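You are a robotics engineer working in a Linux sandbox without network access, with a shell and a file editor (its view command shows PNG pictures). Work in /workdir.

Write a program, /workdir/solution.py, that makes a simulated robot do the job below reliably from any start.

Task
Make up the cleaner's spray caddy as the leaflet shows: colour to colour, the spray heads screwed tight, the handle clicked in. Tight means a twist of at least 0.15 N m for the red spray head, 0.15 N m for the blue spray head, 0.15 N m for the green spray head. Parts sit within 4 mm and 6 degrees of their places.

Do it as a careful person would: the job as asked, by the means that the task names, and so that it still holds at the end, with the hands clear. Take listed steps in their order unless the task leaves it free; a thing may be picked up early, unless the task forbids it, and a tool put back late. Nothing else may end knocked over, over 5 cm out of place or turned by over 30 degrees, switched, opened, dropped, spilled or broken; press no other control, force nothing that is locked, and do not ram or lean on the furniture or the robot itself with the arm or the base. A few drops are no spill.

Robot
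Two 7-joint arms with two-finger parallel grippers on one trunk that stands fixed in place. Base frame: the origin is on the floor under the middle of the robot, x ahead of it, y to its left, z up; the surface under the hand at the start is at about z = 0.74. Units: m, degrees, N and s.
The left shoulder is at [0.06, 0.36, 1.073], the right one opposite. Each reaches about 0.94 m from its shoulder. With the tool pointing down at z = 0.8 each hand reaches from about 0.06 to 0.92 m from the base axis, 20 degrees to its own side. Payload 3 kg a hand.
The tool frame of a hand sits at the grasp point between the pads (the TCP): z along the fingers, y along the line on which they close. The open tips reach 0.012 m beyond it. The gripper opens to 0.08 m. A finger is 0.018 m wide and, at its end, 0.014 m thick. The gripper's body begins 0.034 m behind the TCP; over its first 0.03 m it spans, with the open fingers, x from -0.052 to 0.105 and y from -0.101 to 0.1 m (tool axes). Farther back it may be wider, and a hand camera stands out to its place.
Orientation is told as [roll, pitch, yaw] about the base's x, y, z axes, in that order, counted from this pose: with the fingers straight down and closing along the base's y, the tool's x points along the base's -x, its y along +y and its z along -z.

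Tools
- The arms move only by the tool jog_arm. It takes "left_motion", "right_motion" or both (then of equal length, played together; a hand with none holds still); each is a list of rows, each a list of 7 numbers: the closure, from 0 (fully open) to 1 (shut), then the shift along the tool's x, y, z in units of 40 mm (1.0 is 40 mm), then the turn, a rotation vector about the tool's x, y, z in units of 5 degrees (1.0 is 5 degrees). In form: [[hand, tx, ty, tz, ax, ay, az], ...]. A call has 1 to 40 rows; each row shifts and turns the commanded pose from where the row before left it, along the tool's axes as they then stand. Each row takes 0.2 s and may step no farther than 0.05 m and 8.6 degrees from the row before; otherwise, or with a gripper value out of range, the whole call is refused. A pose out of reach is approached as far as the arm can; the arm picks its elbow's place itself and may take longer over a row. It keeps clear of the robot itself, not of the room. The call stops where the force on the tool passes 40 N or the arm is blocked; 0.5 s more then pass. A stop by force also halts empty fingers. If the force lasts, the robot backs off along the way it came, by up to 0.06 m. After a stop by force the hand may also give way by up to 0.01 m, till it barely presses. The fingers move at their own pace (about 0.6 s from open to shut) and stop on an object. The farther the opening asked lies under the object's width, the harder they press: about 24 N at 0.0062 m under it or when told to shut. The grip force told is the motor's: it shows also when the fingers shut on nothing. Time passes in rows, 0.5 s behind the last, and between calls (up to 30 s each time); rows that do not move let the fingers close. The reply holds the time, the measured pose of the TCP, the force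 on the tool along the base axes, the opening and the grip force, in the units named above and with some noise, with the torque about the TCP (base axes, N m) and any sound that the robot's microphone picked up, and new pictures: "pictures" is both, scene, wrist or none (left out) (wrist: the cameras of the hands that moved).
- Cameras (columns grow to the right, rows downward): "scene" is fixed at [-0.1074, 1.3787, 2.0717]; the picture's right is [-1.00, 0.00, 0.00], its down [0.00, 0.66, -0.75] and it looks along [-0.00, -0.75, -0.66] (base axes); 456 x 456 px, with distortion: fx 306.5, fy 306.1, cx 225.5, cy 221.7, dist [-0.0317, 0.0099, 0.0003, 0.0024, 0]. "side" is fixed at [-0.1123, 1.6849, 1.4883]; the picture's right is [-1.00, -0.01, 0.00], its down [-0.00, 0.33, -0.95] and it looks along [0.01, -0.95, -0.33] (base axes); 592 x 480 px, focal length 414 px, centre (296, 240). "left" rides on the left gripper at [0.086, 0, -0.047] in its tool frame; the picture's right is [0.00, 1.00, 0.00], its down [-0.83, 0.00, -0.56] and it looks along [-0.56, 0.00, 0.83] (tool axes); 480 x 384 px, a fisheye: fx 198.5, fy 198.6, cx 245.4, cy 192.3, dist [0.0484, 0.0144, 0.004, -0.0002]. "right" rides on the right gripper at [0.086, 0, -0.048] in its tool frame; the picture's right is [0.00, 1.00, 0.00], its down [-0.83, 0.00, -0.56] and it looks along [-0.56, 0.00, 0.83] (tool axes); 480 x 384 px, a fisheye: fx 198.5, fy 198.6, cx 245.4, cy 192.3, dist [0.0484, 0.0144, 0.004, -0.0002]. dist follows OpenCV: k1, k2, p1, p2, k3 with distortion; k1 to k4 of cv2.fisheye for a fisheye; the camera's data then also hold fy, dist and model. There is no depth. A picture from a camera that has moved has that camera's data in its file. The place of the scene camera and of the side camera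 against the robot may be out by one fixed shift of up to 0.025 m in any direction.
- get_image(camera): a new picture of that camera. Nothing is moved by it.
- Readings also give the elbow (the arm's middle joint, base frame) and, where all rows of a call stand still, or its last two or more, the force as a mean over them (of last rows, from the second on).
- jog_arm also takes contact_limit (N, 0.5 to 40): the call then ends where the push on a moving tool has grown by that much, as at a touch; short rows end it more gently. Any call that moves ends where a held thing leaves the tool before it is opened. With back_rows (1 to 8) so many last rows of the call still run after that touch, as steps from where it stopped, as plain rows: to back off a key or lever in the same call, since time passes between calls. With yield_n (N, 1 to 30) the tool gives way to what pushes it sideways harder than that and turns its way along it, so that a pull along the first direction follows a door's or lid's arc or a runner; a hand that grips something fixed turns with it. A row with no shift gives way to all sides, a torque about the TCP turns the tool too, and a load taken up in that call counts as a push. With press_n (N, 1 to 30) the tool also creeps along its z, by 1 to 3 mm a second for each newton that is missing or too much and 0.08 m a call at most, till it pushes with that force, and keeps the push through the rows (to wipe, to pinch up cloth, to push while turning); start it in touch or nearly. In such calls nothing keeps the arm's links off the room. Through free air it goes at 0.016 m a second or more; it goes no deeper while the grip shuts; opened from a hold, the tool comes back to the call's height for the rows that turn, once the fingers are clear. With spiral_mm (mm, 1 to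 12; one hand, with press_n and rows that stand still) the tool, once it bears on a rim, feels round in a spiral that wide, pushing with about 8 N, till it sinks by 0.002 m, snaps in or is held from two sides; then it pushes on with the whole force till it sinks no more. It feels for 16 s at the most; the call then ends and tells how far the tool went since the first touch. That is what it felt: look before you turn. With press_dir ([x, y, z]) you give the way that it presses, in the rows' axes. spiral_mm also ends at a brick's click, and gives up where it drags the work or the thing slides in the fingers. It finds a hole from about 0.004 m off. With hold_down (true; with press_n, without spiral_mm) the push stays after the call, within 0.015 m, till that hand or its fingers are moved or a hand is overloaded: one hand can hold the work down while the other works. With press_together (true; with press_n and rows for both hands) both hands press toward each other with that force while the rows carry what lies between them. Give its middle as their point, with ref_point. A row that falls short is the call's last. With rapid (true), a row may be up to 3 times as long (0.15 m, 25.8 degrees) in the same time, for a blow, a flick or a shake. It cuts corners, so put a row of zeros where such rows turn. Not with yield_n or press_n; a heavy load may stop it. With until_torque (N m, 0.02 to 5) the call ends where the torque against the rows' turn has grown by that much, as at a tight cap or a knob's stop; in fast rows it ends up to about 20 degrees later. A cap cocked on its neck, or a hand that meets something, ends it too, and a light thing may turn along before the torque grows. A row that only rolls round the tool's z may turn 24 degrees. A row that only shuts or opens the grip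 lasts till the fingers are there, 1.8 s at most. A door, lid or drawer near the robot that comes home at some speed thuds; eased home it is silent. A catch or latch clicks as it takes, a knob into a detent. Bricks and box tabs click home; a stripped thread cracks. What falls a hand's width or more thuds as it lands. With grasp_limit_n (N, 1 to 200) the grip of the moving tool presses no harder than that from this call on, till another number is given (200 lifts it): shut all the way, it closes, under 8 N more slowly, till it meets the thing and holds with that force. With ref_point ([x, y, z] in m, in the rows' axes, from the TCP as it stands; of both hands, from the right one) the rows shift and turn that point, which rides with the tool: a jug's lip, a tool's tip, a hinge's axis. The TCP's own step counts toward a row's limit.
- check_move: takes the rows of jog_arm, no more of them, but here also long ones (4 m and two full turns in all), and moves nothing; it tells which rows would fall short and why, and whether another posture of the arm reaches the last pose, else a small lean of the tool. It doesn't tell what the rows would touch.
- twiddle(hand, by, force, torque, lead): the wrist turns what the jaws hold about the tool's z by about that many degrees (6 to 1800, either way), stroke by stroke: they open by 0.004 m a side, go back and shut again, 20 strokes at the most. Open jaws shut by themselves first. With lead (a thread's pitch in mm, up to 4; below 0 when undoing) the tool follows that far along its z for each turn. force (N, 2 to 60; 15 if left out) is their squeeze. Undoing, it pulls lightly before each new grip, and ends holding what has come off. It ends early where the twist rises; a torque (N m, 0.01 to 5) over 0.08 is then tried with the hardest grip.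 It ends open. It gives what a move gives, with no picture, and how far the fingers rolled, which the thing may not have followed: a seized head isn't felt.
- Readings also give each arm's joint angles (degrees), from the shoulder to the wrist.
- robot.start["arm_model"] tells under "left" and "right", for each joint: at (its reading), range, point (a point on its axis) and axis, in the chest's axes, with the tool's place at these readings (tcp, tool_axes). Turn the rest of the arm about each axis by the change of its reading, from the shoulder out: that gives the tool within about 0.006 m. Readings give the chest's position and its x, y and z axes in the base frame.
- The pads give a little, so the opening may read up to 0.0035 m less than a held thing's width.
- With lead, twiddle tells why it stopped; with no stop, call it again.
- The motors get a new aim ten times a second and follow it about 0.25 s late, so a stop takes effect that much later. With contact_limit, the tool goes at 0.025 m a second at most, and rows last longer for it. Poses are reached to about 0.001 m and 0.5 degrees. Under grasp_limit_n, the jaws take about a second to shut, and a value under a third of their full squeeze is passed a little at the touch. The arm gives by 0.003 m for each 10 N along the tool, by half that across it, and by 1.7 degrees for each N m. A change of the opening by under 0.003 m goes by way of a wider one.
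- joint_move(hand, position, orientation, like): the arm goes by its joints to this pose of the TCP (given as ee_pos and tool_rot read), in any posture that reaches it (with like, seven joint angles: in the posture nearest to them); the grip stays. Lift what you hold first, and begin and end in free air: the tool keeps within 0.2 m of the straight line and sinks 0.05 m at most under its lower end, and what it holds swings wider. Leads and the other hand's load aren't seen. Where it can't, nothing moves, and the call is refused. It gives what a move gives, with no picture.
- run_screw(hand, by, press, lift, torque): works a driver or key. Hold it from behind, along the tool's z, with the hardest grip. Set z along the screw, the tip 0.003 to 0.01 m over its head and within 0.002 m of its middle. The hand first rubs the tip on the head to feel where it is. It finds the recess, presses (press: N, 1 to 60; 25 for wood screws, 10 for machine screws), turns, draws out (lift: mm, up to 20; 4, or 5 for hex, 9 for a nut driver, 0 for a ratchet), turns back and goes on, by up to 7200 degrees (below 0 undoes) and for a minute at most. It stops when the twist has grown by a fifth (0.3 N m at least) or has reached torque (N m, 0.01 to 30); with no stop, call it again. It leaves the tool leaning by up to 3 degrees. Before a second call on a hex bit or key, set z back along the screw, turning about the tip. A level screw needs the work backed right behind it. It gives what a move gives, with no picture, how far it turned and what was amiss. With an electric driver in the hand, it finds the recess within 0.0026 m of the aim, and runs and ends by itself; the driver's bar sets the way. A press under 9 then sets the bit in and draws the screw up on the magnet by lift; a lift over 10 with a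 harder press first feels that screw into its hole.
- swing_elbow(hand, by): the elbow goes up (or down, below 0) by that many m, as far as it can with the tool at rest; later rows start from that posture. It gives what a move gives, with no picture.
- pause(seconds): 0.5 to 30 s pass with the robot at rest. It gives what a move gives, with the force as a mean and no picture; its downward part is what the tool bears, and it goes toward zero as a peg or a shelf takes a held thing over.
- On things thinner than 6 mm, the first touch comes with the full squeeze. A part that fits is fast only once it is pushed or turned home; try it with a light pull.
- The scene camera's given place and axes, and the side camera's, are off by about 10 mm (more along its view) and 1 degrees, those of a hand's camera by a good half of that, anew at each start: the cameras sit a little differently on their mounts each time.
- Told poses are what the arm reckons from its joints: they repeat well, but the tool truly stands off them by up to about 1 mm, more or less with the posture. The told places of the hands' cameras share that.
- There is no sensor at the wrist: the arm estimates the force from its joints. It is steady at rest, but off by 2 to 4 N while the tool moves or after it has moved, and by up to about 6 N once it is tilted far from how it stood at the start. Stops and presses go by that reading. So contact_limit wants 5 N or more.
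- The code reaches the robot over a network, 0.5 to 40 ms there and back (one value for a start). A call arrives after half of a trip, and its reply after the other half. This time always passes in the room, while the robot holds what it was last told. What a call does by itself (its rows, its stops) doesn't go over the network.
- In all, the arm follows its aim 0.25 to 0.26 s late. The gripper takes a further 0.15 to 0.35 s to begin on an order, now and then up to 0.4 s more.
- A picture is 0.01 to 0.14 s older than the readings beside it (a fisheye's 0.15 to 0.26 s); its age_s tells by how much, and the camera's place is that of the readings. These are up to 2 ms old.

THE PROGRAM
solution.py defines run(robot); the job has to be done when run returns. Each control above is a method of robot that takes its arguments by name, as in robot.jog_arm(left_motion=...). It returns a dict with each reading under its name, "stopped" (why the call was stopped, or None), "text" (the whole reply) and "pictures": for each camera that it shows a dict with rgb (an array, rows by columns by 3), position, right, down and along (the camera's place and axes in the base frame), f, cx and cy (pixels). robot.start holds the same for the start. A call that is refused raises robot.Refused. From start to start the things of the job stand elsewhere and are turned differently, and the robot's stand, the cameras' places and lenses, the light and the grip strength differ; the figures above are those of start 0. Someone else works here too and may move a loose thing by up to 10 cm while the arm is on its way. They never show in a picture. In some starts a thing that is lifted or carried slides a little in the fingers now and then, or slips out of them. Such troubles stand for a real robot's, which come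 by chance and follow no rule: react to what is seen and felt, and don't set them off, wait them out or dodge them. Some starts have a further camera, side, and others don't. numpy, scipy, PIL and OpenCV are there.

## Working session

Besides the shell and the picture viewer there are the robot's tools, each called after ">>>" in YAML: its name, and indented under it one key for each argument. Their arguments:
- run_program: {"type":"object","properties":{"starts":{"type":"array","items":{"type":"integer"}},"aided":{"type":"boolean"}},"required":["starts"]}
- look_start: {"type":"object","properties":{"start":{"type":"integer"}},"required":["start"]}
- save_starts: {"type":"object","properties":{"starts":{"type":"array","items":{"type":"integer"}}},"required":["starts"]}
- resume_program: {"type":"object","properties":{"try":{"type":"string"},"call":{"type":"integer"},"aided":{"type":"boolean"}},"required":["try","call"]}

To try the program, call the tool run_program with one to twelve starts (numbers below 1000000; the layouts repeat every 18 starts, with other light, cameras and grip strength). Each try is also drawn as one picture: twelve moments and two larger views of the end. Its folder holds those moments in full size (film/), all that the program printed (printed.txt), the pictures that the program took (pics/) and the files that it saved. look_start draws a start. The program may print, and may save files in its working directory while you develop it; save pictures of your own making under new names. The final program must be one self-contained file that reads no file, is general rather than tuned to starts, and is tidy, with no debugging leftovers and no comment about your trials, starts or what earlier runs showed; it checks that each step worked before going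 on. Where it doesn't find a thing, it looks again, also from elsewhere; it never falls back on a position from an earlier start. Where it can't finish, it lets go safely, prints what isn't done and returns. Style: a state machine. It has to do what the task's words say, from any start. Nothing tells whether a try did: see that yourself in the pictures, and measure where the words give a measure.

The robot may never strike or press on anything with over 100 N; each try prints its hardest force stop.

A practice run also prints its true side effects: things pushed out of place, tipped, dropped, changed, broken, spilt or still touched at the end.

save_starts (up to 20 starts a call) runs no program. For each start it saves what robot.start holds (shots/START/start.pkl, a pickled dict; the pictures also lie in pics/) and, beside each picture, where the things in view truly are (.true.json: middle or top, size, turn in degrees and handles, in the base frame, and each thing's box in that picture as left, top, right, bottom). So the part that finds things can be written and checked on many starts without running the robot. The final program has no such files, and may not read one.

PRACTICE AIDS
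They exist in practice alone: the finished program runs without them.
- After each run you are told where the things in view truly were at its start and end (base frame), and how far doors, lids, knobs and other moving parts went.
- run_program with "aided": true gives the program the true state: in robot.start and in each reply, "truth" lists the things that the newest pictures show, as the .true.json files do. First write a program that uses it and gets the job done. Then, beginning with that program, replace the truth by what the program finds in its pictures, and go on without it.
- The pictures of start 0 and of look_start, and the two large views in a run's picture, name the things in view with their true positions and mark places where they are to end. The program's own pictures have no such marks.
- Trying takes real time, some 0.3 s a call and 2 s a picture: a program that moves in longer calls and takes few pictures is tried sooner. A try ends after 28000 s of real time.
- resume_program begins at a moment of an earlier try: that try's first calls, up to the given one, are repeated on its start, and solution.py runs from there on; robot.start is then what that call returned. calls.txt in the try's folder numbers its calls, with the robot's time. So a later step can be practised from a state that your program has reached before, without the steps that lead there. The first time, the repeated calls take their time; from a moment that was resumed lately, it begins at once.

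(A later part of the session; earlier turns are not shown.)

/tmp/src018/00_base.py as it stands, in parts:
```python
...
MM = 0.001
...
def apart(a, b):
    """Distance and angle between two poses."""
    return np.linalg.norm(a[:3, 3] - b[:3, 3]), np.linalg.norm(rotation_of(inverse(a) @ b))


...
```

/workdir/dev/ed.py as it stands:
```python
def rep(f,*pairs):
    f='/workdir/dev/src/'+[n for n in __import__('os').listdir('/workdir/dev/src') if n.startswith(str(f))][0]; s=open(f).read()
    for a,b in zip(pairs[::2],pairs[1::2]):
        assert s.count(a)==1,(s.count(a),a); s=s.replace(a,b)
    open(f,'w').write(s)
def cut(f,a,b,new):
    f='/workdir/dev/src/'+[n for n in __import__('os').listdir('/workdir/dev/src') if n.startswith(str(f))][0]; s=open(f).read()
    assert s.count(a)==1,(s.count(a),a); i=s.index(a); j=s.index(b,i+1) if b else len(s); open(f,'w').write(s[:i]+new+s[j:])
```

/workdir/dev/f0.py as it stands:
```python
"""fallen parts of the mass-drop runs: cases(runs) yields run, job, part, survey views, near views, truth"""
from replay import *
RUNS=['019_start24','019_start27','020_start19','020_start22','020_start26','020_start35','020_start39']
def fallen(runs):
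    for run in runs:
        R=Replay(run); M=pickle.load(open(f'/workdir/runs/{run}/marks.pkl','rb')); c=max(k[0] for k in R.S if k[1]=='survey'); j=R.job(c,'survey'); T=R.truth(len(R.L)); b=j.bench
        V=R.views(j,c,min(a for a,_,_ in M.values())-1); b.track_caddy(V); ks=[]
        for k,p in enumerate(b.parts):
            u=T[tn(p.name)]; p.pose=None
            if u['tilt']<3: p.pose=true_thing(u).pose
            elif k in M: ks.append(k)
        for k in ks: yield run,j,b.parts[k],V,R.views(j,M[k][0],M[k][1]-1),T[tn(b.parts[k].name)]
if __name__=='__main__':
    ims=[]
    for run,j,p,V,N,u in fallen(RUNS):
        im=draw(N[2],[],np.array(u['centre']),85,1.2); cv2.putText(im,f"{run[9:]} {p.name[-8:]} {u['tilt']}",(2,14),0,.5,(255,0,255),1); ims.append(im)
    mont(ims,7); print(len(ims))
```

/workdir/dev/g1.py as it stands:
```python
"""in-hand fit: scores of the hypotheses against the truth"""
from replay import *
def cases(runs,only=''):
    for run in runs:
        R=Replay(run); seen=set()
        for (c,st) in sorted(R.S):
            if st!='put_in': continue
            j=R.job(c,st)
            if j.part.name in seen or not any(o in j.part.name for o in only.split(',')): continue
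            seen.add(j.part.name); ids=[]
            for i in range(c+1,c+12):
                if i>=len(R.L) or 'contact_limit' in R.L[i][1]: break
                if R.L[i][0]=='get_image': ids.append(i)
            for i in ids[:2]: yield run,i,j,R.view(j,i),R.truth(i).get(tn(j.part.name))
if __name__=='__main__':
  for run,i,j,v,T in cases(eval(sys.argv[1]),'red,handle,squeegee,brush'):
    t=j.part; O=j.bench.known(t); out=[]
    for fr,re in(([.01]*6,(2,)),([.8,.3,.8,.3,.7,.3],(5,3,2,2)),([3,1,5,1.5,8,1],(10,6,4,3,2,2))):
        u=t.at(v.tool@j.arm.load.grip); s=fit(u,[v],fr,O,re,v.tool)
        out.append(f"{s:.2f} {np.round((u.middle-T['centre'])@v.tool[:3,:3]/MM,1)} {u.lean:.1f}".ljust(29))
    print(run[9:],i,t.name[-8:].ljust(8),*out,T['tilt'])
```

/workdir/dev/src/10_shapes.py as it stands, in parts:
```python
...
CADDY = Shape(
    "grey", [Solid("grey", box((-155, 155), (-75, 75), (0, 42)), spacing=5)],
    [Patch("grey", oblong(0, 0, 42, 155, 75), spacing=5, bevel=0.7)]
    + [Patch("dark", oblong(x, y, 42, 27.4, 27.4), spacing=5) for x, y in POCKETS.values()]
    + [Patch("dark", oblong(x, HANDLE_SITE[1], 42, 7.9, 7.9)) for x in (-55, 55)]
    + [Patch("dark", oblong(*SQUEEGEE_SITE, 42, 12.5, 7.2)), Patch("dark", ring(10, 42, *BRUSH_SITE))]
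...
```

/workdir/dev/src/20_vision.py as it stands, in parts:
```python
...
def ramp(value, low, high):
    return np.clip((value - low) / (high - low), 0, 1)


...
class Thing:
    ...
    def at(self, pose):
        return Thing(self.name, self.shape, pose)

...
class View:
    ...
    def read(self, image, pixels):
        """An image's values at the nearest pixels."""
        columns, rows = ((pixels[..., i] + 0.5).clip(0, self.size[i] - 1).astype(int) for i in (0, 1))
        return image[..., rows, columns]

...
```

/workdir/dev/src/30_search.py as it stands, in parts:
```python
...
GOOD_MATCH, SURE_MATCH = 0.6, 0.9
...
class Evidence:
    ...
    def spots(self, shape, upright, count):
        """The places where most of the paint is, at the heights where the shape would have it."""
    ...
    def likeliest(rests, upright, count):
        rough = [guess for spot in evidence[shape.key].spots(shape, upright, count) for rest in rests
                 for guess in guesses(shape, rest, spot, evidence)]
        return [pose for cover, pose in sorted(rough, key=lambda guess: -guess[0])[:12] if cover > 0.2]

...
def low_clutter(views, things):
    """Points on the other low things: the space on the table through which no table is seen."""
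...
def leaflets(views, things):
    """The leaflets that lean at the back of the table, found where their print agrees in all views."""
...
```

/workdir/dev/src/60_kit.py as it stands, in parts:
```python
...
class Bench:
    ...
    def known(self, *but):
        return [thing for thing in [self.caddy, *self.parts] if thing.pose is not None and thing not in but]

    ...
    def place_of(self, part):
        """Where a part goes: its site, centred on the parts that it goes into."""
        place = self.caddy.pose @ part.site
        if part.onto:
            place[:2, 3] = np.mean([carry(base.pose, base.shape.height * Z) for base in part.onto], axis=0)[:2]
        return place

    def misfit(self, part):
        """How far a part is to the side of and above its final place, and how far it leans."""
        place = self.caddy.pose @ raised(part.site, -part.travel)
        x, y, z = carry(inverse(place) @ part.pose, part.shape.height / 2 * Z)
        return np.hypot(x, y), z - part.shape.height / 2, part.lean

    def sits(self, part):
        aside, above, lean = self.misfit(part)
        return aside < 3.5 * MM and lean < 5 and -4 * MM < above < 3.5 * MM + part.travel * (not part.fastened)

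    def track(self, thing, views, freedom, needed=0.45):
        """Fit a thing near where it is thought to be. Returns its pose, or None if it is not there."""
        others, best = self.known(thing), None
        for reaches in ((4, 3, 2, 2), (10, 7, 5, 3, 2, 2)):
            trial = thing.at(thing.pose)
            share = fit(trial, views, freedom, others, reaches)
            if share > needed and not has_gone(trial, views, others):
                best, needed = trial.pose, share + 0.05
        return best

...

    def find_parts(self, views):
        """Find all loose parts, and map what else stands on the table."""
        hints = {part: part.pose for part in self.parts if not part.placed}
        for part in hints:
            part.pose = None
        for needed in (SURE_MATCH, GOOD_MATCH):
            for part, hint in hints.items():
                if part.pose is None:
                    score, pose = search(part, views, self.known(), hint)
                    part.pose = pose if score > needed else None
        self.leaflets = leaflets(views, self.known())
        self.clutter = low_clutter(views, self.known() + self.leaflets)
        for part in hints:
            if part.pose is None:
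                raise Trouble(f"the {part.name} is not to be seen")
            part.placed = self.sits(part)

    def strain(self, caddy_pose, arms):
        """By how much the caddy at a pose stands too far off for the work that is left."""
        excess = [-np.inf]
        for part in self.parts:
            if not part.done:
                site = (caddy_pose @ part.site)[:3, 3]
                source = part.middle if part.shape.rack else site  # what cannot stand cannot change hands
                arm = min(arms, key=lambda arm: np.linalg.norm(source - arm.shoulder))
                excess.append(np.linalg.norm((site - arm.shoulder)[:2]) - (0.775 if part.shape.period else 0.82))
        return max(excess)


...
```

```bash
cd /workdir/dev; cat src/30_search.py; cat s1.py; cat replay.py; cat rec.py; cat par.sh; ls /workdir/runs | tail -50 | tr '\n' ' '; df -h /workdir | tail -1
```

```text
# ------------------------------------------------------------------------------------ search

SEARCH_AREA = ((0.22, 1.05), (-0.6, 0.6))
ON_TABLE = np.array([10, 10, 0, 0, 0, 10])
GOOD_MATCH, SURE_MATCH = 0.6, 0.9


def lattice(*axes):
    return np.stack(np.meshgrid(*axes, indexing="ij"), axis=-1)


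class Evidence:
    """What the views say for and against a paint at points, leaving out what is known."""

    def __init__(self, paint, views, others=()):
        self.maps = {}
        for view in views:
            alike = likeness(paint, view.colours)
            yes, no = alike * view.open_field, (1 - alike) * view.open_field
            for other in others:
                shape = other.shape
                whole = view.silhouette(shape.solids, other.pose, 2)
                no[whole] *= 0.4
                same = [piece for piece in shape.pieces
                        if piece.paint == paint or {piece.paint, paint} == set(DARK)]
                explained = whole if shape.key == paint else view.silhouette(same, other.pose, 2)
                if shape.glossy and paint in DARK:  # its sides look black
                    explained |= whole & ~view.silhouette(shape.traced[:1], other.pose, 0)
                yes[explained] = alike[explained] = 0
            if paint in DARK:  # the robot and the floor are dark too, but far bigger
                blobs, _ = ndimage.label(cv2.dilate(alike, None) > 0.3)
                cores = cv2.erode((blobs > 0).astype(np.uint8), None, iterations=14)
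                big = np.isin(blobs, blobs[cores > 0]) & (cv2.dilate(cores, None, iterations=40) > 0)
                yes[big] = no[big] = 0
            self.maps[view] = np.array([yes, no], np.float32)

    def spots(self, shape, upright, count):
        """The places where most of the paint is, at the heights where the shape would have it."""
        pitch = 8 * MM
        painted = shape.skin[shape.paints == shape.key, 2]
        low, high = np.percentile(painted, (40, 99)) if upright else (pitch, 0.11)
        points = lattice(*(np.arange(*span, pitch) for span in SEARCH_AREA),
                         TABLE + np.arange(high, low - MM, -pitch))
        yes, no = sum(view.read(maps, view.project(points)) for view, maps in self.maps.items())
        density = ndimage.gaussian_filter((yes / (yes + no + 1)) ** 3, max(1, shape.radius / 0.06))
        peaks = (density == ndimage.maximum_filter(density, (7, 7, 21))) & (density > 0.003)
        return points[peaks][np.argsort(-density[peaks])[:count]]

    def cover(self, views, points, normals):
        """For each row of points on a surface, how much of the paint is seen there."""
        yes, no = sum(view.read(self.maps[view], view.project(points))
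                      * (normals @ unit(view.eye - points[0, 0])).clip(0) for view in views).mean(axis=-1)
        return yes / (yes + no + 0.05)


def nearest_views(views, point, count, others=()):
    seeing = [view for view in views if view.sees(point[None], others)[0]]
    return sorted(seeing, key=lambda view: np.linalg.norm(view.eye - point))[:count]


def spread_out(points, count):
    """The indices of so many points, far from one another."""
    chosen, distance = [0], np.inf
    while len(chosen) < count:
        distance = np.minimum(distance, np.linalg.norm(points - points[chosen[-1]], axis=1))
        chosen.append(distance.argmax())
    return chosen


def distinct(turns, merit, period, count):
    """The indices of the best turns, no two of which leave a shape of this period looking alike."""
    merit, kept, span = merit.copy(), [], period or 1
    while len(kept) < count and merit.max() > -np.inf:
        kept.append(merit.argmax())
        x, y, z, w = (turns[kept[-1]].inv() * turns).as_quat().T
        spin = (2 * np.degrees(np.arctan2(z, w)) + span / 2) % span - span / 2
        merit[(np.hypot(x, y) < 0.2) & (np.abs(spin) < 30)] = -np.inf
    return kept


def guesses(shape, rest, spot, evidence):
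    """Rough poses of a shape near a spot, each with its cover, the likeliest first.

    The shape is in the given rest or, with None, turned anyhow. `evidence` is by paint.
    """
    views = nearest_views(evidence[shape.key].maps, spot, 8)
    if not views:
        return []
    random = np.random.default_rng(0)
    centre = shape.skin[shape.paints == shape.key].mean(axis=0)
    showing = np.ones(len(shape.skin), bool) if rest is None else shape.normals @ rest[2, :3] > -0.5
    samples = {}
    for paint in evidence:
        some = np.flatnonzero(showing & (shape.paints == paint))
        samples[paint] = some[spread_out(shape.skin[some], 50 if paint == shape.key else min(30, len(some) // 8))]
    if rest is None:
        turns, places, effort = Rotation.random(3000, random), np.tile(spot, (3000, 1)), 8
    else:
        turns = Rotation.from_matrix([(turn(yaw * Z) @ rest)[:3, :3] for yaw in range(0, 360, 45)] * 2)
        places, effort = np.repeat([spot * (1, 1, 0), spot], 8, axis=0), 1
    spread = np.array([0.25 * shape.radius] * 2 + ([0.015, 25, 25, 25] if rest is None else [0.008, 0, 0, 20]))
    for tries, count in ((400, 6), (300, 6), (200, 4), (150, 3), (100, 3), (100, 3), (100, 3)):
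        leads = np.arange(tries * effort) % len(places)
        noise = random.normal(size=(len(leads), 6)) * spread
        noise[:min(len(places), 6 * effort)] = 0
        turns = Rotation.from_rotvec(noise[:, 3:], degrees=True) * turns[leads]
        axes = turns.as_matrix().swapaxes(1, 2)
        places = (places[leads] + noise[:, :3]).clip((spot - 0.7 * shape.radius) * (1, 1, 0), spot + 0.7 * shape.radius)
        lowest = TABLE - (axes[..., 2] @ (shape.corners - centre).T).min(axis=1)
        places[:, 2] = places[:, 2].clip(lowest)
        cover = np.average([evidence[paint].cover(views, (shape.skin[some] - centre) @ axes + places[:, None],
                                                  shape.normals[some] @ axes) for paint, some in samples.items()],
                           axis=0, weights=[len(some) for some in samples.values()])
        cover -= 1.5 * (places[:, 2] - lowest).clip(0, 0.03)
        kept = distinct(turns, cover, shape.period, count * effort)
        turns, places, cover = turns[kept], places[kept], cover[kept]
        spread *= 0.65
    return [(share, shift(place) @ turn(rotation) @ shift(-centre))
            for share, place, rotation in zip(cover[:8], places, turns.as_rotvec(degrees=True))
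            if share > cover[0] - 0.1]


def paint_samples(thing, views, others, steepness=0.3):
    """How much a thing's key paint shows at each of the points where it should."""
    painted = thing.shape.paints == thing.shape.key
    points = carry(thing.pose, thing.shape.skin[painted])
    normals = thing.shape.normals[painted] @ thing.pose[:3, :3].T
    found = []
    for view in views:
        facing = (unit(view.eye - points) * normals).sum(axis=1) > steepness
        facing &= points[:, 2] > thing.shows_from
        seen = points[facing][view.sees(points[facing] + MM * normals[facing], [thing, *others])]
        found += likeness(thing.shape.key, view.sample(view.project(seen))).tolist()
    return found


def has_gone(thing, views, others):
    samples = paint_samples(thing, views, others)
    return len(samples) > 40 and np.mean(samples) < 0.25


def match(thing, views, others, outline_share):
    """How well the views bear out a thing at its pose, from 0 to a little over 1."""
    samples = paint_samples(thing, views, others)
    return outline_share / 0.8 * min(1, sum(samples) / (len(samples) + 3) / 0.5)


def refine(thing, views, others):
    """Fit a thing closely to views from several sides, and say how well it matches."""
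    shape = thing.shape
    share = fit(thing, views, [8, 8, 8, 8, 8, 8], others, (8, 6, 5, 4, 3, 2), faint=0.3)
    for rest in shape.rests:
        tilt = swing(thing.pose[:3, :3] @ rest[2, :3], Z)
        level = turn(tilt, thing.middle) @ thing.pose
        gap = carry(level, shape.corners)[:, 2].min() - TABLE
        if np.linalg.norm(tilt) < 4 and abs(gap) < 3 * MM and not thing.shows_from:
            thing.pose = shift(-gap * Z) @ level
            share = fit(thing, views, [3, 3, 0.3, 0, 0, 3], others, (3, 2), faint=0.3)
    return match(thing, views, others, share)


def fit_in_hand(thing, grip, view, others):
    """Fit a held thing. Returns how well it matches, and its pose.

    Most likely it sits as it did; it may have slid down between the pads, and least likely it
    has swung about them.
    """

    def attempt(drop, swung, freedom, reaches):
        trial = thing.at(raised(view.tool @ turn(swung * Y) @ grip, -drop * MM))
        share = fit(trial, [view], freedom, others, reaches, view.tool)
        samples = paint_samples(trial, [view], others, steepness=0.52)
        distance, angle = apart(trial.pose @ inverse(grip), view.tool)
        doubt = 0.06 * (drop > 0) + 2 * distance + 0.1 * ramp(angle, 1, 5)
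        return share * (sum(samples) + 20) / (len(samples) + 20) - doubt, trial.pose

    found = [attempt(drop, 0, [1, 0.3, 1 + (drop > 0), 0.6, 0.5, 0.8], (7, 5, 3, 2, 2))
             for drop in range(0, 17, 4)]
    if max(score for score, _ in found) < 0.7:
        found += [attempt(drop, swung, [3, 0.5, 4, 1, 5, 0.8], (12, 8, 5, 3, 2, 2))
                  for drop in (1, 7, 13) for swung in (0, -7, 7, -15, 15, -25, 25)]
    return max(found, key=lambda result: result[0])


def candidates(shape, views, others, hint):
    """Batches of poses worth a closer look: the hint, upright ones, lying ones and all others."""
    if hint is not None and hint[2, 2] > 0.9:
        yield [hint]
    evidence = {paint: Evidence(paint, views, others if paint == shape.key else ())
                for paint in dict.fromkeys(shape.paints) if paint}

    def likeliest(rests, upright, count):
        rough = [guess for spot in evidence[shape.key].spots(shape, upright, count) for rest in rests
                 for guess in guesses(shape, rest, spot, evidence)]
        return [pose for cover, pose in sorted(rough, key=lambda guess: -guess[0])[:12] if cover > 0.2]

    yield from ([pose] for pose in likeliest(shape.rests[:1], True, 8))
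    yield likeliest(shape.rests[1:], False, 8) + [hint] * (hint is not None)
    yield likeliest([None], False, 3)


def search(thing, views, others, hint=None):
    """Look for a thing all over the views. Returns the best match and its pose."""

    def best_of(poses, best):
        for trial in map(thing.at, poses):
            near = nearest_views(views, trial.middle, 6, others)
            score = refine(trial, near, others) if len(near) > 1 else 0.0
            best = (score, trial.pose) if score > best[0] else best
        return best

    found = 0.0, None
    for batch in candidates(thing.shape, views, others, hint):
        found = best_of(batch, found)
        if found[0] > SURE_MATCH:
            break
    if found[1] is not None and (found[0] < SURE_MATCH or found[1][2, 2] < 0.99):
        found = best_of([found[1] @ shift(0.01 * way) for way in (X, -X, Y, -Y, Z, -Z)], found)
    return found


def mount_by_pads(arm, views):
    """The camera's pose on the hand, moved so that the open finger pads lie where it shows them."""
    view = views[0]
    light = np.percentile([view.colours.mean(axis=-1) for view in views], 70, axis=0)
    arm.adjust(arm.told_mount, np.eye(4))
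    blobs, count = ndimage.label(light < 0.48)
    sizes = np.bincount(blobs.ravel())
    padlike = [blob for blob in range(1, count + 1) if 500 < sizes[blob] < 2500]
    middles = np.reshape(ndimage.center_of_mass(blobs > 0, blobs, padlike), (-1, 2))[:, ::-1]
    if len(middles) < 2:
        raise Trouble(f"the {arm.side} camera does not show its finger pads")
    for _ in range(4):
        pixels = view.project(carry(view.tool, PADS))
        seen = middles[cKDTree(middles).query(pixels)[1]]
        slopes = [(view.project(carry(view.tool, PADS - MM * axis)) - pixels).ravel() / MM for axis in (X, Y, Z)]
        arm.mount = shift(np.linalg.lstsq(np.transpose(slopes), (seen - pixels).ravel(), rcond=None)[0]) @ arm.mount
    return arm.mount


def calibrate(caddy, views):
    """Find the caddy together with how the cameras sit on the hands. Returns how well it matches."""
    arms = list(dict.fromkeys(view.arm for view in views))
    mounts = [mount_by_pads(arm, [view for view in views if view.arm is arm]) for arm in arms]
    for view in views:
        view.mask_hand()
    evidence = Evidence(CADDY.key, views, ())
    rough = [guess for spot in evidence.spots(CADDY, True, 2)
             for guess in guesses(CADDY, CADDY.rests[0], spot, {CADDY.key: evidence})]
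    if not rough:
        return 0.0
    _, pose = max(rough, key=lambda guess: guess[0])
    results = []
    for half_turn in (0, 180):
        caddy.pose = shift([*pose[:2, 3], TABLE]) @ turn((heading(pose[:3, 0]) + half_turn) * Z)
        for arm, mount in zip(arms, mounts):
            arm.adjust(mount, np.eye(4))
        share = fit(caddy, views, [20, 20, 0.3, 0, 0, 10], (), (14, 10, 6, 4, 3, 2, 2), arms=arms)
        results.append((share, caddy.pose, [(arm.mount, arm.bias) for arm in arms]))
    share, caddy.pose, settings = max(results, key=lambda result: result[0])
    for arm, setting in zip(arms, settings):
        arm.adjust(*setting)
    return match(caddy, views, (), share)


def table_masks(view):
    """The pixels that have another colour than the table, that have its colour, and that surely
    show it, as they lie in a wide, even stretch."""
    colours = cv2.GaussianBlur(view.colours, None, 1.0)
    light = colours.mean(axis=-1)
    plain = (np.ptp(colours, axis=-1) < 0.2 * (light + 0.1)) & (light > 0.45)
    slope = cv2.morphologyEx(light, cv2.MORPH_GRADIENT, np.ones((3, 3)))
    even = plain & (slope < max(0.05, 3 * np.median(slope[view.open_field])))
    stretches, _ = ndimage.label(ndimage.binary_erosion(even, iterations=2))
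    wide = (np.bincount(stretches.ravel()) > 500)[stretches] & (stretches > 0)
    return np.array([~plain, plain, plain & ndimage.binary_dilation(wide, iterations=5)])


def low_clutter(views, things):
    """Points on the other low things: the space on the table through which no table is seen."""
    pitch = 4 * MM
    masks = [table_masks(view) & view.unexplained(things) for view in views]
    points = lattice(*(np.arange(*span, pitch) for span in SEARCH_AREA), TABLE + pitch * np.arange(1, 21))
    filled = np.zeros(points.shape[:3], bool)
    standing = np.ones(points.shape[:2], bool)
    for level in range(points.shape[2]):
        other, plain, table = sum(view.read(mask, view.project(points[standing, level])).astype(int)
                                  for view, mask in zip(views, masks))
        standing[standing] = (plain < 2) | (table < 1) if level else (other >= 3 + plain) & (table < 2)
        filled[..., level] = standing
    return points[filled & ~ndimage.binary_erosion(filled)]


def leaflets(views, things):
    """The leaflets that lean at the back of the table, found where their print agrees in all views."""
    pitch = 6 * MM
    feet, sides = np.arange(0.65, 1.1, pitch), np.arange(-0.6, 1.0, pitch)
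    sheet = carry(LEAFLET_LEAN, lattice(np.arange(0.02, 0.26, pitch), sides, [0])[:, :, 0])
    total, squares, count = np.zeros((3, len(feet), *sheet.shape[:2]))
    for view in views:
        pixels = view.project(sheet + lattice(feet, [0], [TABLE]))
        light = view.read(cv2.GaussianBlur(view.colours.mean(axis=-1), None, 1.5), pixels)
        seen = ndimage.minimum_filter1d(view.read(view.unexplained(things), pixels), 5)
        ink = seen * np.tanh(10 * (light - ndimage.uniform_filter1d(light, 5)))
        total, squares, count = total + ink, squares + ink ** 2, count + seen
    agreement = (total ** 2 - squares - 0.2 * (squares + 0.02 * count) * (count - 1)) / (count ** 2 + 4)
    agreement = agreement.sum(axis=1).clip(-0.5, 1.5)
    offsets = np.arange(-37, 38)
    found = []
    for _ in range(2):
        sums = [sum(np.roll(agreement, (round(offset * np.radians(yaw)), -offset), (0, 1))
                    for offset in offsets) for yaw in range(-8, 9)]
        yaw, foot, side = np.unravel_index(np.argmax(sums), np.shape(sums))
        if np.max(sums) > 14:
            pose = shift([feet[foot], sides[side], TABLE]) @ turn((yaw - 8) * Z)
            found.append(Thing("leaflet", LEAFLET, pose))
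            agreement[:, np.abs(sides - sides[side]) < 0.26] = -100
    return found


"""replay the first survey of runs: errors of every thing in its own frame"""
from replay import *
for run in eval(sys.argv[1]):
    R=Replay(run); j=R.job(0); b=j.bench; end=min(c for c,s in R.S if c>0); vs=R.views(j,0,end); T=R.truth(end); t0=time.time()
    sc=calibrate(b.caddy,vs,j.arms); vs=R.views(j,0,end); sc=calibrate(b.caddy,vs,j.arms); b.find_caddy(vs)
    try: b.find_parts(vs)
    except Trouble as e: print(e)
    out=[]
    for t in b.known():
        u=T.get(tn(t.name)); O=b.known(t); near=nearest_views(vs,t.middle,6,O); s=fit(t.at(t.pose),near,[1]*6,O,(2,))
        out.append(f"{''.join(w[0] for w in t.name.split()) if ' ' in t.name else t.name[:3]} {s:.2f} %.1f %.1f %.1f"%tuple((t.middle-u['centre'])@(t.pose[:3,:3] if t.shape.period else np.eye(3))/MM)+(f' L{t.lean:.0f}/{u["tilt"]}' if abs(t.lean-u['tilt'])>1.2 else ''))
    print(run,f'{sc:.2f} {time.time()-t0:.0f}s',' | '.join(out),flush=True)
from env import *
exec(open('/workdir/dev/rec.py').read()); exec(open('/workdir/dev/hooks.py').read())
print=_print
class Done(Exception): pass
class Replay:
    class Refused(Exception): pass
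    def __init__(s,run,call=0):
        s.L=pickle.load(open(f'/workdir/runs/{run}/log.pkl','rb')); s.S=pickle.load(open(f'/workdir/runs/{run}/snap.pkl','rb')); s.run=run; s.i=call; s.start=s.L[0][2]; s.stop=10**9
    def reply(s,i):
        r=dict(s.L[i][2]); r['pictures']={c:{**p,'rgb':cv2.imdecode(p['rgb'],1)} for c,p in (r.get('pictures') or {}).items()}; return r
    def rd(s,i):
        d={}
        for n,k,r in s.L[:i+1]: d.update(r)
        return d
    def truth(s,i): return {t['name']:t for n,k,r in s.L[:i+1] for t in r.get('truth') or []}
    def job(s,call,state=None):
        key=max((k for k in s.S if k[0]<=call and state in(None,k[1])),key=lambda k:(k[0],k[1]!='choose')); s.start={**s.L[0][2],**s.S[key]['rd']}; j=Job(s); restore(j,s.S[key]); s.fix(j,key); s.i=key[0]; s.key=key; return j
    def fix(s,j,key):
        if 'bias' not in s.S[key]['arms'][0]:
            for a,m in zip(j.arms,pickle.load(open(f'/workdir/runs/{s.run}/setting.pkl','rb'))): a.adjust(*m)
    def view(s,j,i):
        c=s.L[i][1]['camera']; a=j.arms[c=='right']; a.readings.update(s.rd(i)); a.check_load() if a.holds() else 0; return View(s.reply(i)['pictures'][c],a,j.bench.known())
    def views(s,j,a,b): return [s.view(j,i) for i in range(a,min(b+1,len(s.L))) if s.L[i][0]=='get_image']
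    def __getattr__(s,name):
        def f(**k):
            s.i+=1
            if s.i>s.stop or s.L[s.i][0]!=name: raise Done(s.i,name)
            return s.reply(s.i)
        return f

# ---- dev recorder
import pickle as _pk, time as _time, traceback as _tb
class Recorder:
    def __init__(s,robot):
        s.r=robot; s.Refused=robot.Refused; s.start=robot.start; s.log=[('start',{},s.pack(robot.start))]; s.truth={}; s.note(robot.start); s.clock=0
    def note(s,r):
        s.fresh={t['name']:t for t in r.get('truth') or []}; s.truth.update(s.fresh); s.clock=r.get('clock',getattr(s,'clock',0))
    def pack(s,r):
        r=dict(r); r['pictures']={c:{**p,'rgb':cv2.imencode('.png',p['rgb'])[1]} for c,p in (r.get('pictures') or {}).items() if c in('left','right')}; return r
    def __getattr__(s,name):
        def f(**k):
            try: r=getattr(s.r,name)(**k)
            except s.r.Refused as e: s.log.append((name,k,{'refused':str(e)})); raise
            s.log.append((name,k,s.pack(r))); s.note(r); return r
        return f
    def save(s): _pk.dump(s.log,open('log.pkl','wb'))
export OMP_NUM_THREADS=1 OPENBLAS_NUM_THREADS=1
python3 $1 "$2" > /tmp/a.txt 2>&1 &
python3 $1 "$3" > /tmp/b.txt 2>&1; wait; cat /tmp/a.txt /tmp/b.txt
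010_start0 011_start0 012_start11 012_start12 012_start13 012_start15 012_start2 012_start5 013_start10 013_start13 014_start10 014_start13 015_start13 016_start0 016_start11 016_start12 016_start15 016_start2 016_start5 017_start1 017_start10 017_start14 017_start15 017_start16 017_start17 017_start3 017_start4 017_start6 017_start7 017_start8 017_start9 018_start18 018_start20 018_start21 018_start23 018_start25 018_start29 018_start30 018_start31 018_start32 018_start33 018_start34 018_start46 019_start24 019_start27 020_start19 020_start22 020_start26 020_start35 020_start39 /dev/vda        252G  4.7G   77G   6% /
```

```bash
cd /workdir/dev; sed -i 's/calibrate(b.caddy,vs,j.arms)/calibrate(b.caddy,vs)/g' s1.py; python3 - <<'E'
import re
s=open('/workdir/dev/s1.py').read()
s=s.replace("""        out.append(f""","""        e=(t.middle-u['centre'])/MM
        if np.abs(e).max()>1.0 or s<.7 or abs(t.lean-u['tilt'])>1.2: out.append(f""")
open('/workdir/dev/s1.py','w').write(s)
E
time sh par.sh s1.py "['018_start%d'%i for i in (18,20,21,23,25,29)]" "['018_start%d'%i for i in (30,31,32,33,34,46)]"; cat g11.py; cat env.py
```

```text
018_start18 1.21 26s 
018_start20 1.22 35s 
018_start21 1.19 29s rsh 0.91 -0.4 1.1 0.1
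018_start23 1.23 34s 
018_start25 1.21 26s 
018_start29 1.22 34s rb 0.92 0.5 1.0 0.6 | rsh 0.88 0.0 -1.1 0.1 | bsh 0.80 0.1 -0.2 -1.5 | han 0.91 0.7 0.4 -1.0 | squ 0.89 -1.0 0.1 -0.5
018_start30 1.20 44s 
018_start31 1.20 27s 
018_start32 1.21 33s rsh 0.80 -1.1 0.3 -0.7
018_start33 1.19 27s 
018_start34 1.22 26s bb 0.76 0.2 1.2 0.6
018_start46 1.21 27s bb 0.88 1.0 1.1 0.6
"""in-hand hypotheses: raw scores of plain / best slide / best swing against the truth"""
from g1 import *
import os
for run,i,j,v,T in cases(sorted(r for r in os.listdir('/workdir/runs') if r[:3] in('018','017'))[int(sys.argv[1])::2]):
    t=j.part; O=j.bench.known(t); g=j.arm.load.grip
    if not T or not j.arm.holds() or 'bottle' in t.name: continue
    def att(drop,sw,fr,re):
        u=t.at(raised(v.tool@turn(sw*Y)@g,-drop*MM)); s=fit(u,[v],fr,O,re,v.tool); sm=paint_samples(u,[v],O,.52)
        return round(s*(sum(sm)+20)/(len(sm)+20),2),round(np.linalg.norm(u.middle-T['centre'])/MM,1),round(apart(u.pose@inverse(g),v.tool)[0]/MM)
    F=[att(d,0,[1,.3,1+(d>0),.6,.5,.8],(7,5,3,2,2)) for d in range(0,17,4)]; p=F[0]; s=max(F[1:]); w=None
    if max(p[0],s[0]-.08)<.7: w=max(att(d,a,[3,.5,4,1,5,.8],(12,8,5,3,2,2)) for d in(1,10,19) for a in(0,-7,7,-15,15,-25,25))
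    if p[1]>2.5 or s[0]>p[0]+.05 and s[2]>1 or w: print(run[9:],i,t.name[-8:],*[tuple(map(float,x)) for x in(p,s,w) if x],flush=True)
import glob,sys,time,pickle
sys.path.insert(0,'/workdir/dev')
for _f in sorted(glob.glob('/workdir/dev/src/*.py')): exec(compile(open(_f).read(),_f,'exec'))
from mont import mont
import logs
np.set_printoptions(precision=2,suppress=True,linewidth=170)
class FakeArm:
    def __init__(s,side): s.side=side; s.mount=np.eye(4)
    def set(s,rd):
        r,p,y=rd[s.side+'_tool_rot']; s.pose=tool_pose(rd[s.side+'_ee_pos'],y,p)@turn(-r*X); s.opening=rd[s.side+'_gripper_width']; return s
def views_of(V,arms): return [View(v['pic'],arms[v['side']].set(v['rd']),()) for v in V]
COL=('red','blue','green')
SH={'spray caddy':CADDY,'keyboard brush':BRUSH,'small yellow squeegee':SQUEEGEE,'black carrying handle':HANDLE}
for c in COL: SH[c+' label bottle']=bottle_shape(c); SH[c+' refill']=refill_shape(c); SH[c+' spray head']=head_shape(c)
def true_thing(t):
    sh=SH[t['name']]; R=turn((t['yaw']-90*('head' in t['name']))*Z)
    P=shift(t['centre'])@R@shift(-sh.middle); P[2,3]=t['foot_top_z'][0]
    return Thing(t['name'],sh,P)
def draw(v,things,centre=None,half=60,sc=3,edges=False):
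    im=np.clip(v.colours*170,0,255).astype(np.uint8)
    if centre is None: o=np.zeros(2); size=v.size
    else: o=(v.project(centre)-half).round(); size=np.array([2*half,2*half])
    M=np.array([[sc,0,-o[0]*sc+(sc-1)/2],[0,sc,-o[1]*sc+(sc-1)/2]],float); im=cv2.warpAffine(im,M,tuple((size*sc).astype(int)),flags=cv2.INTER_CUBIC)
    for t in things:
        for paint,p,n in v.outlines(t,[u for u in things if u is not t]):
            for q in (v.project(p)@M[:,:2].T+M[:,2]).round().astype(int):
                if sc>2: cv2.circle(im,tuple(q),1,(0,255,255),-1)
                elif 0<=q[0]<im.shape[1] and 0<=q[1]<im.shape[0]: im[q[1],q[0]]=(0,255,255)
    return np.ascontiguousarray(im[::-1,::-1])
def d6(a,b): return np.r_[(a[:3,3]-b[:3,3])/MM,rotation_of(a@inverse(b))]
def old_views(run,arms):
    S=pickle.load(open(f'/workdir/runs/{run}/shots.pkl','rb')); out=[]
    for p in S:
        a=arms[p['cam']]
        if 'pose' in p: a.pose=shift(p['pose'][0]); a.pose[:3,:3]=p['pose'][1]
        a.opening=p.get('width',.08); v=View(p,a); v.tag=p['tag']; v.truth={t['name']:t for t in p.get('truth') or []}; out.append(v)
    return out
def scene(s):
    V,T=logs.load(f'/workdir/runs/012_start{s}'); arms={k:FakeArm(k) for k in('left','right')}
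    for k,m in pickle.load(open(f'/workdir/runs/012_start{s}/mount.pkl','rb')).items(): arms[k].mount=m
    return views_of(V,arms),T
NAME={'handle':'black carrying handle','squeegee':'small yellow squeegee','brush':'keyboard brush','caddy':'spray caddy'}
tn=lambda n: NAME.get(n,n.replace('bottle','label bottle'))
def bench_of(s,upto=None):
    L=pickle.load(open(f'/workdir/runs/012_start{s}/log.pkl','rb')); rd=L[0][2]
    arms=[Arm(None,k,rd) for k in('left','right')]; b=Bench()
    b.caddy.pose,P,Lf,b.clutter=pickle.load(open(f'/workdir/runs/012_start{s}/bench.pkl','rb'))
    for p,q in zip(b.parts,P): p.pose=q
    b.leaflets=[Thing('leaflet',LEAFLET,l) for l in Lf]
    for p in b.parts:
        if upto is None or p.name==upto: break
        p.pose=raised(b.place_of(p),-p.travel); p.placed=p.fastened=True
    return b,arms,p
def why(b,arms,p,pose=None,lift=.025,n=8):
    pose=p.pose if pose is None else pose; out=[]; O=b.obstacles(p)
    obs={t.name:Obstacles([t],np.zeros((0,3))) for t in b.known(p)+b.leaflets[:1]}; obs['clutter']=Obstacles([],b.clutter)
    if len(b.leaflets)>1: obs['leaflet2']=Obstacles(b.leaflets[1:],np.zeros((0,3)))
    for tw in twins(p.shape,pose):
      for i,g in enumerate(p.grasps):
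        tool=tw@g.taking; lean=angle_between(tool[:3,2],-Z)
        if lean>62 or abs(tool[2,1])>.5: continue
        H=hand_solids(round(g.opening/MM)); ends=[tool,backed_off(tool),raised(tool,lift)]
        gaps=[(o.gap([h],e),k,j,ie) for k,o in obs.items() for j,h in enumerate(H) for ie,e in enumerate(ends)]+[(min(carry(tool,h.corners)[:,2].min() for h in H)-TABLE,'table',0,0),(b.obstacles().wall-max(carry(e,h.corners)[:,0].max() for h in H for e in ends),'wall',0,0)]
        m=min(gaps)
        out.append((min(m[0],.71-min(max(a.posture(e).stretch for e in ends) for a in arms)),f'g{i} w{g.width/MM:.0f} lean {lean:.0f} gap {m[0]/MM:.1f} {m[1:]} '+' '.join(f"{a.side[0]}: st {max(a.posture(e).stretch for e in ends):.3f} roll {a.posture(tool).roll:.0f} ac {[round(float(O.arm_clearance(a,e,g.opening))/MM) for e in ends+[backed_off(tool,.0275)]]}" for a in arms[:1])))
    for _,t in sorted(out,reverse=True)[:n]: print('   ',t)
def draw_met(v,t,others,half=120,sc=3,centre=None):
    c=t.middle if centre is None else centre; im=np.ascontiguousarray(draw(v,[],c,half,sc)[::-1,::-1]); o=(v.project(c)-half).round()
    im=(255*(im/255)**.7).astype(np.uint8)
    P,bold,off,mer,sl,w=v.measure(t,others,3); lee=np.maximum(1.2,.8*MM*np.linalg.norm(sl,axis=1))
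    for q,b,f,m,l in zip(((v.project(P)-o)*sc+(sc-1)/2).round().astype(int),bold,off,mer,lee):
        cv2.circle(im,tuple(q),1 if not b else 2,(255,0,0) if m<.15 else (0,255,0) if abs(f)<l else (255,255,0),-1)
    return np.ascontiguousarray(im[::-1,::-1])
real	3m15.904s
user	6m2.494s
sys	0m2.100s
```

```bash
cd /workdir/dev; cp -r src /tmp/src020; python3 - <<'E'
from ed import *
rep(30,"doubt = 0.06 * (drop > 0) + 2 * distance + 0.1 * ramp(angle, 1, 5)","doubt = 0.08 * (drop > 0) + 2 * distance + 0.16 * ramp(angle, 1, 5)",
"for score, _ in found) < 0.7:","for score, _ in found) < 0.55:",
"for drop in (1, 7, 13) for swung","for drop in (1, 10, 19) for swung",
"""def candidates(shape, views, others, hint):
    \"\"\"Batches of poses worth a closer look: the hint, upright ones, lying ones and all others.\"\"\"
    if hint is not None and hint[2, 2] > 0.9:
        yield [hint]
""","""def candidates(shape, views, others, hints):
    \"\"\"Batches of poses worth a closer look: the hints, upright ones, lying ones and all others.\"\"\"
    yield [hint for hint in hints if hint[2, 2] > 0.9]
""",
"""    def likeliest(rests, upright, count):
        rough = [guess for spot in evidence[shape.key].spots(shape, upright, count) for rest in rests
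""","""    def likeliest(rests, count, highest=None):
        rough = [guess for spot in evidence[shape.key].spots(shape, count, highest) for rest in rests
""",
"""likeliest(shape.rests[:1], True, 8))
    yield likeliest(shape.rests[1:], False, 8) + [hint] * (hint is not None)
    yield likeliest([None], False, 3)
""","""likeliest(shape.rests[:1], 8))
    yield likeliest(shape.rests[1:], 8, 0.11) + [hint for hint in hints if hint[2, 2] <= 0.9]
    yield likeliest([None], 3, 0.11)
    yield likeliest([None], 3, 0.22)
""",
"def search(thing, views, others, hint=None):","def search(thing, views, others, hints=()):",
"candidates(thing.shape, views, others, hint):","candidates(thing.shape, views, others, hints):",
"""    def spots(self, shape, upright, count):
        \"\"\"The places where most of the paint is, at the heights where the shape would have it.\"\"\"
""","""    def spots(self, shape, count, highest=None):
        \"\"\"The places where most of the paint is: up to a height, or where the standing shape has it.\"\"\"
""",
"np.percentile(painted, (40, 99)) if upright else (pitch, 0.11)","(pitch, highest) if highest else np.percentile(painted, (40, 99))",
"evidence.spots(CADDY, True, 2)","evidence.spots(CADDY, 2)")
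cut(60,"    def sits(self, part):","    def track(",'''    def sits(self, part):
        aside, above, lean = self.misfit(part)
        if part.fastening == "thread" and not part.turned and apart(part.pose, self.place_of(part))[1] > 5:
            return False  # the thread starts as the head is set down, so its nozzle would end askew
        return aside < 3.5 * MM and lean < 5 and -4 * MM < above < 3.5 * MM + part.travel * (not part.fastened)

''')
cut(60,"    def find_parts(self, views):","    def strain(",'''    def find_parts(self, views, handled):
        """Find the loose parts, and map what else stands on the table.

        The part last `handled` may have fallen into its place. Returns the points that want a
        closer look: where a part is hard to make out, has fallen over or was last seen.
        """
        last = {part: part.pose for part in self.parts if not part.placed}
        for part in last:
            part.pose = None
        doubts = {}
        for needed, part in itertools.product((SURE_MATCH, GOOD_MATCH), last):
            if part.pose is None:
                hints = [last[part]] * (last[part] is not None) + [self.caddy.pose @ part.site] * (part is handled)
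                score, pose = search(part, views, self.known(), hints)
                if score > needed:
                    part.pose = pose
                    doubts[part] = [pose] * (score < SURE_MATCH or part is handled and part.lean > 10)
                else:
                    doubts[part] = [pose] * (score > 0.3) + hints[:1]
        for part in last:
            part.placed = part.pose is not None and self.sits(part)
        self.leaflets = leaflets(views, self.known())
        self.clutter = low_clutter(views, self.known() + self.leaflets)
        return [part.at(pose).middle for part, poses in doubts.items() for pose in poses]

''')
E
grep -n "spots(\|search(\|find_parts(" *.py src/*.py | cut -c1-150; cat f1.py; cat p2.py
```

```text
f1.py:18:        t0=time.time(); sc,P=search(p,vs,j.bench.known(p),P)
f2.py:3:    O=j.bench.known(p); sc,P=search(p,V,O); t=p.at(P); print(sc,(t.middle-u['centre'])/MM,u)
p1.py:12:        b.find_caddy(vs); b.find_parts(vs); print('found in',round(time.time()-t0,1),[round(float(np.linalg.norm(p.middle-T[tn(p.name)]['cent
s1.py:6:    try: b.find_parts(vs)
t5.py:10:        t0=time.time(); t=Thing(n,SH[n]); sc,t.pose=search(t,sv,found)
t6.py:5:    for sp in ev.spots(tt.shape,True,5):
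src/30_search.py:37:    def spots(self, shape, count, highest=None):
src/30_search.py:192:        rough = [guess for spot in evidence[shape.key].spots(shape, count, highest) for rest in rests
src/30_search.py:202:def search(thing, views, others, hints=()):
src/30_search.py:248:    rough = [guess for spot in evidence.spots(CADDY, 2)
src/60_kit.py:152:            score, pose = search(self.caddy, views, [part for part in self.known(self.caddy) if not part.placed])
src/60_kit.py:174:    def find_parts(self, views, handled):
src/60_kit.py:187:                score, pose = search(part, views, self.known(), hints)
src/70_job.py:164:        bench.find_parts(views)
from f0 import *
def real(run):
    R=Replay(run); keys=sorted(R.S)
    for n,(c,st) in enumerate(keys):
        if st=='survey' and c:
            end=min([k for k,_ in keys if k>c]+[len(R.L)-1]); j=R.job(c,st); p=j.part; u=R.truth(end)[tn(p.name)]
            if end-c<30 or u['tilt']<3: continue
            p.pose=None; V=R.views(j,c,end); j.bench.track_caddy(V); yield run,j,p,V,[],u; return
def allcases(h):
    yield from fallen(RUNS[h::2])
    for run in ['018_start29','017_start16','018_start25','017_start14','017_start15','018_start23','018_start33','017_start10'][h::2]: yield from real(run)
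if __name__=='__main__':
  h,only=eval(sys.argv[1]); out={}
  for run,j,p,V,N,u in allcases(h):
    if only and not any(o in f'{run[9:]} {p.name}' for o in only): continue
    s=f"{run[9:]} {p.name[-14:]:14} {u['tilt']:3}"; P=None
    for vs in (V,V+N)[:1+bool(N)]:
        t0=time.time(); sc,P=search(p,vs,j.bench.known(p),P)
        s+=f" | {sc:.2f} {np.linalg.norm(p.at(P).middle-u['centre'])/MM:5.1f} {p.at(P).lean:3.0f} {time.time()-t0:2.0f}s" if P is not None else ' | none'
    print(s,flush=True); out[run,p.name]=P
  if not only: pickle.dump(out,open(f'/tmp/found{h}.pkl','wb'))
"""planner on parts toppled near their source"""
from replay import *
import os
def toppled(j,rng):
    t=j.part; O=j.bench.obstacles(t)
    for _ in range(3000):
        rest=t.shape.rests[rng.integers(1-('head' in t.name),len(t.shape.rests))]; d=rng.normal(size=2)*(.025+.4*t.shape.radius+_*2e-5)
        P=shift([*(t.middle[:2]+d),TABLE])@turn(rng.uniform(0,360)*Z)@rest
        if O.gap(t.shape.solids,P)>0 and carry(P,t.shape.corners)[:,0].max()<O.wall: return P
def picks(run,kinds):
    R=Replay(run); seen=set()
    for c,st in sorted(R.S):
        k=R.S[c,st]['part']
        if st=='pick' and k not in seen and k in kinds: seen.add(k); yield c,R.job(c,st)
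if __name__=='__main__':
  half,kinds=eval(sys.argv[1]); res={}; fails=[]
  for run in sorted(r for r in os.listdir('/workdir/runs') if r[:3] in('018','017'))[half::2]:
    for c,j in picks(run,kinds):
        t=j.part; b=j.bench; t.pose=toppled(j,np.random.default_rng(c)); t0=time.time()
        try: p=plan_move(t,HOVER,b.place_of(t),j.arms,b.obstacles(t)); r=f"{'F' if p.final else 'a'}{p.cost:.0f}"
        except Trouble: n=len(options(t,t.grasps,t.pose,HOVER,j.arms,b.obstacles(t))); r=f'X{n}t{t.lean:.0f}'; fails.append((run,c,t.pose))
        res.setdefault(t.name,[]).append(f'{run[9:]}:{r}')
  for k,v in res.items(): print(k.ljust(17),*v)
  pickle.dump(fails,open(f'/tmp/fails{half}.pkl','wb'))
```

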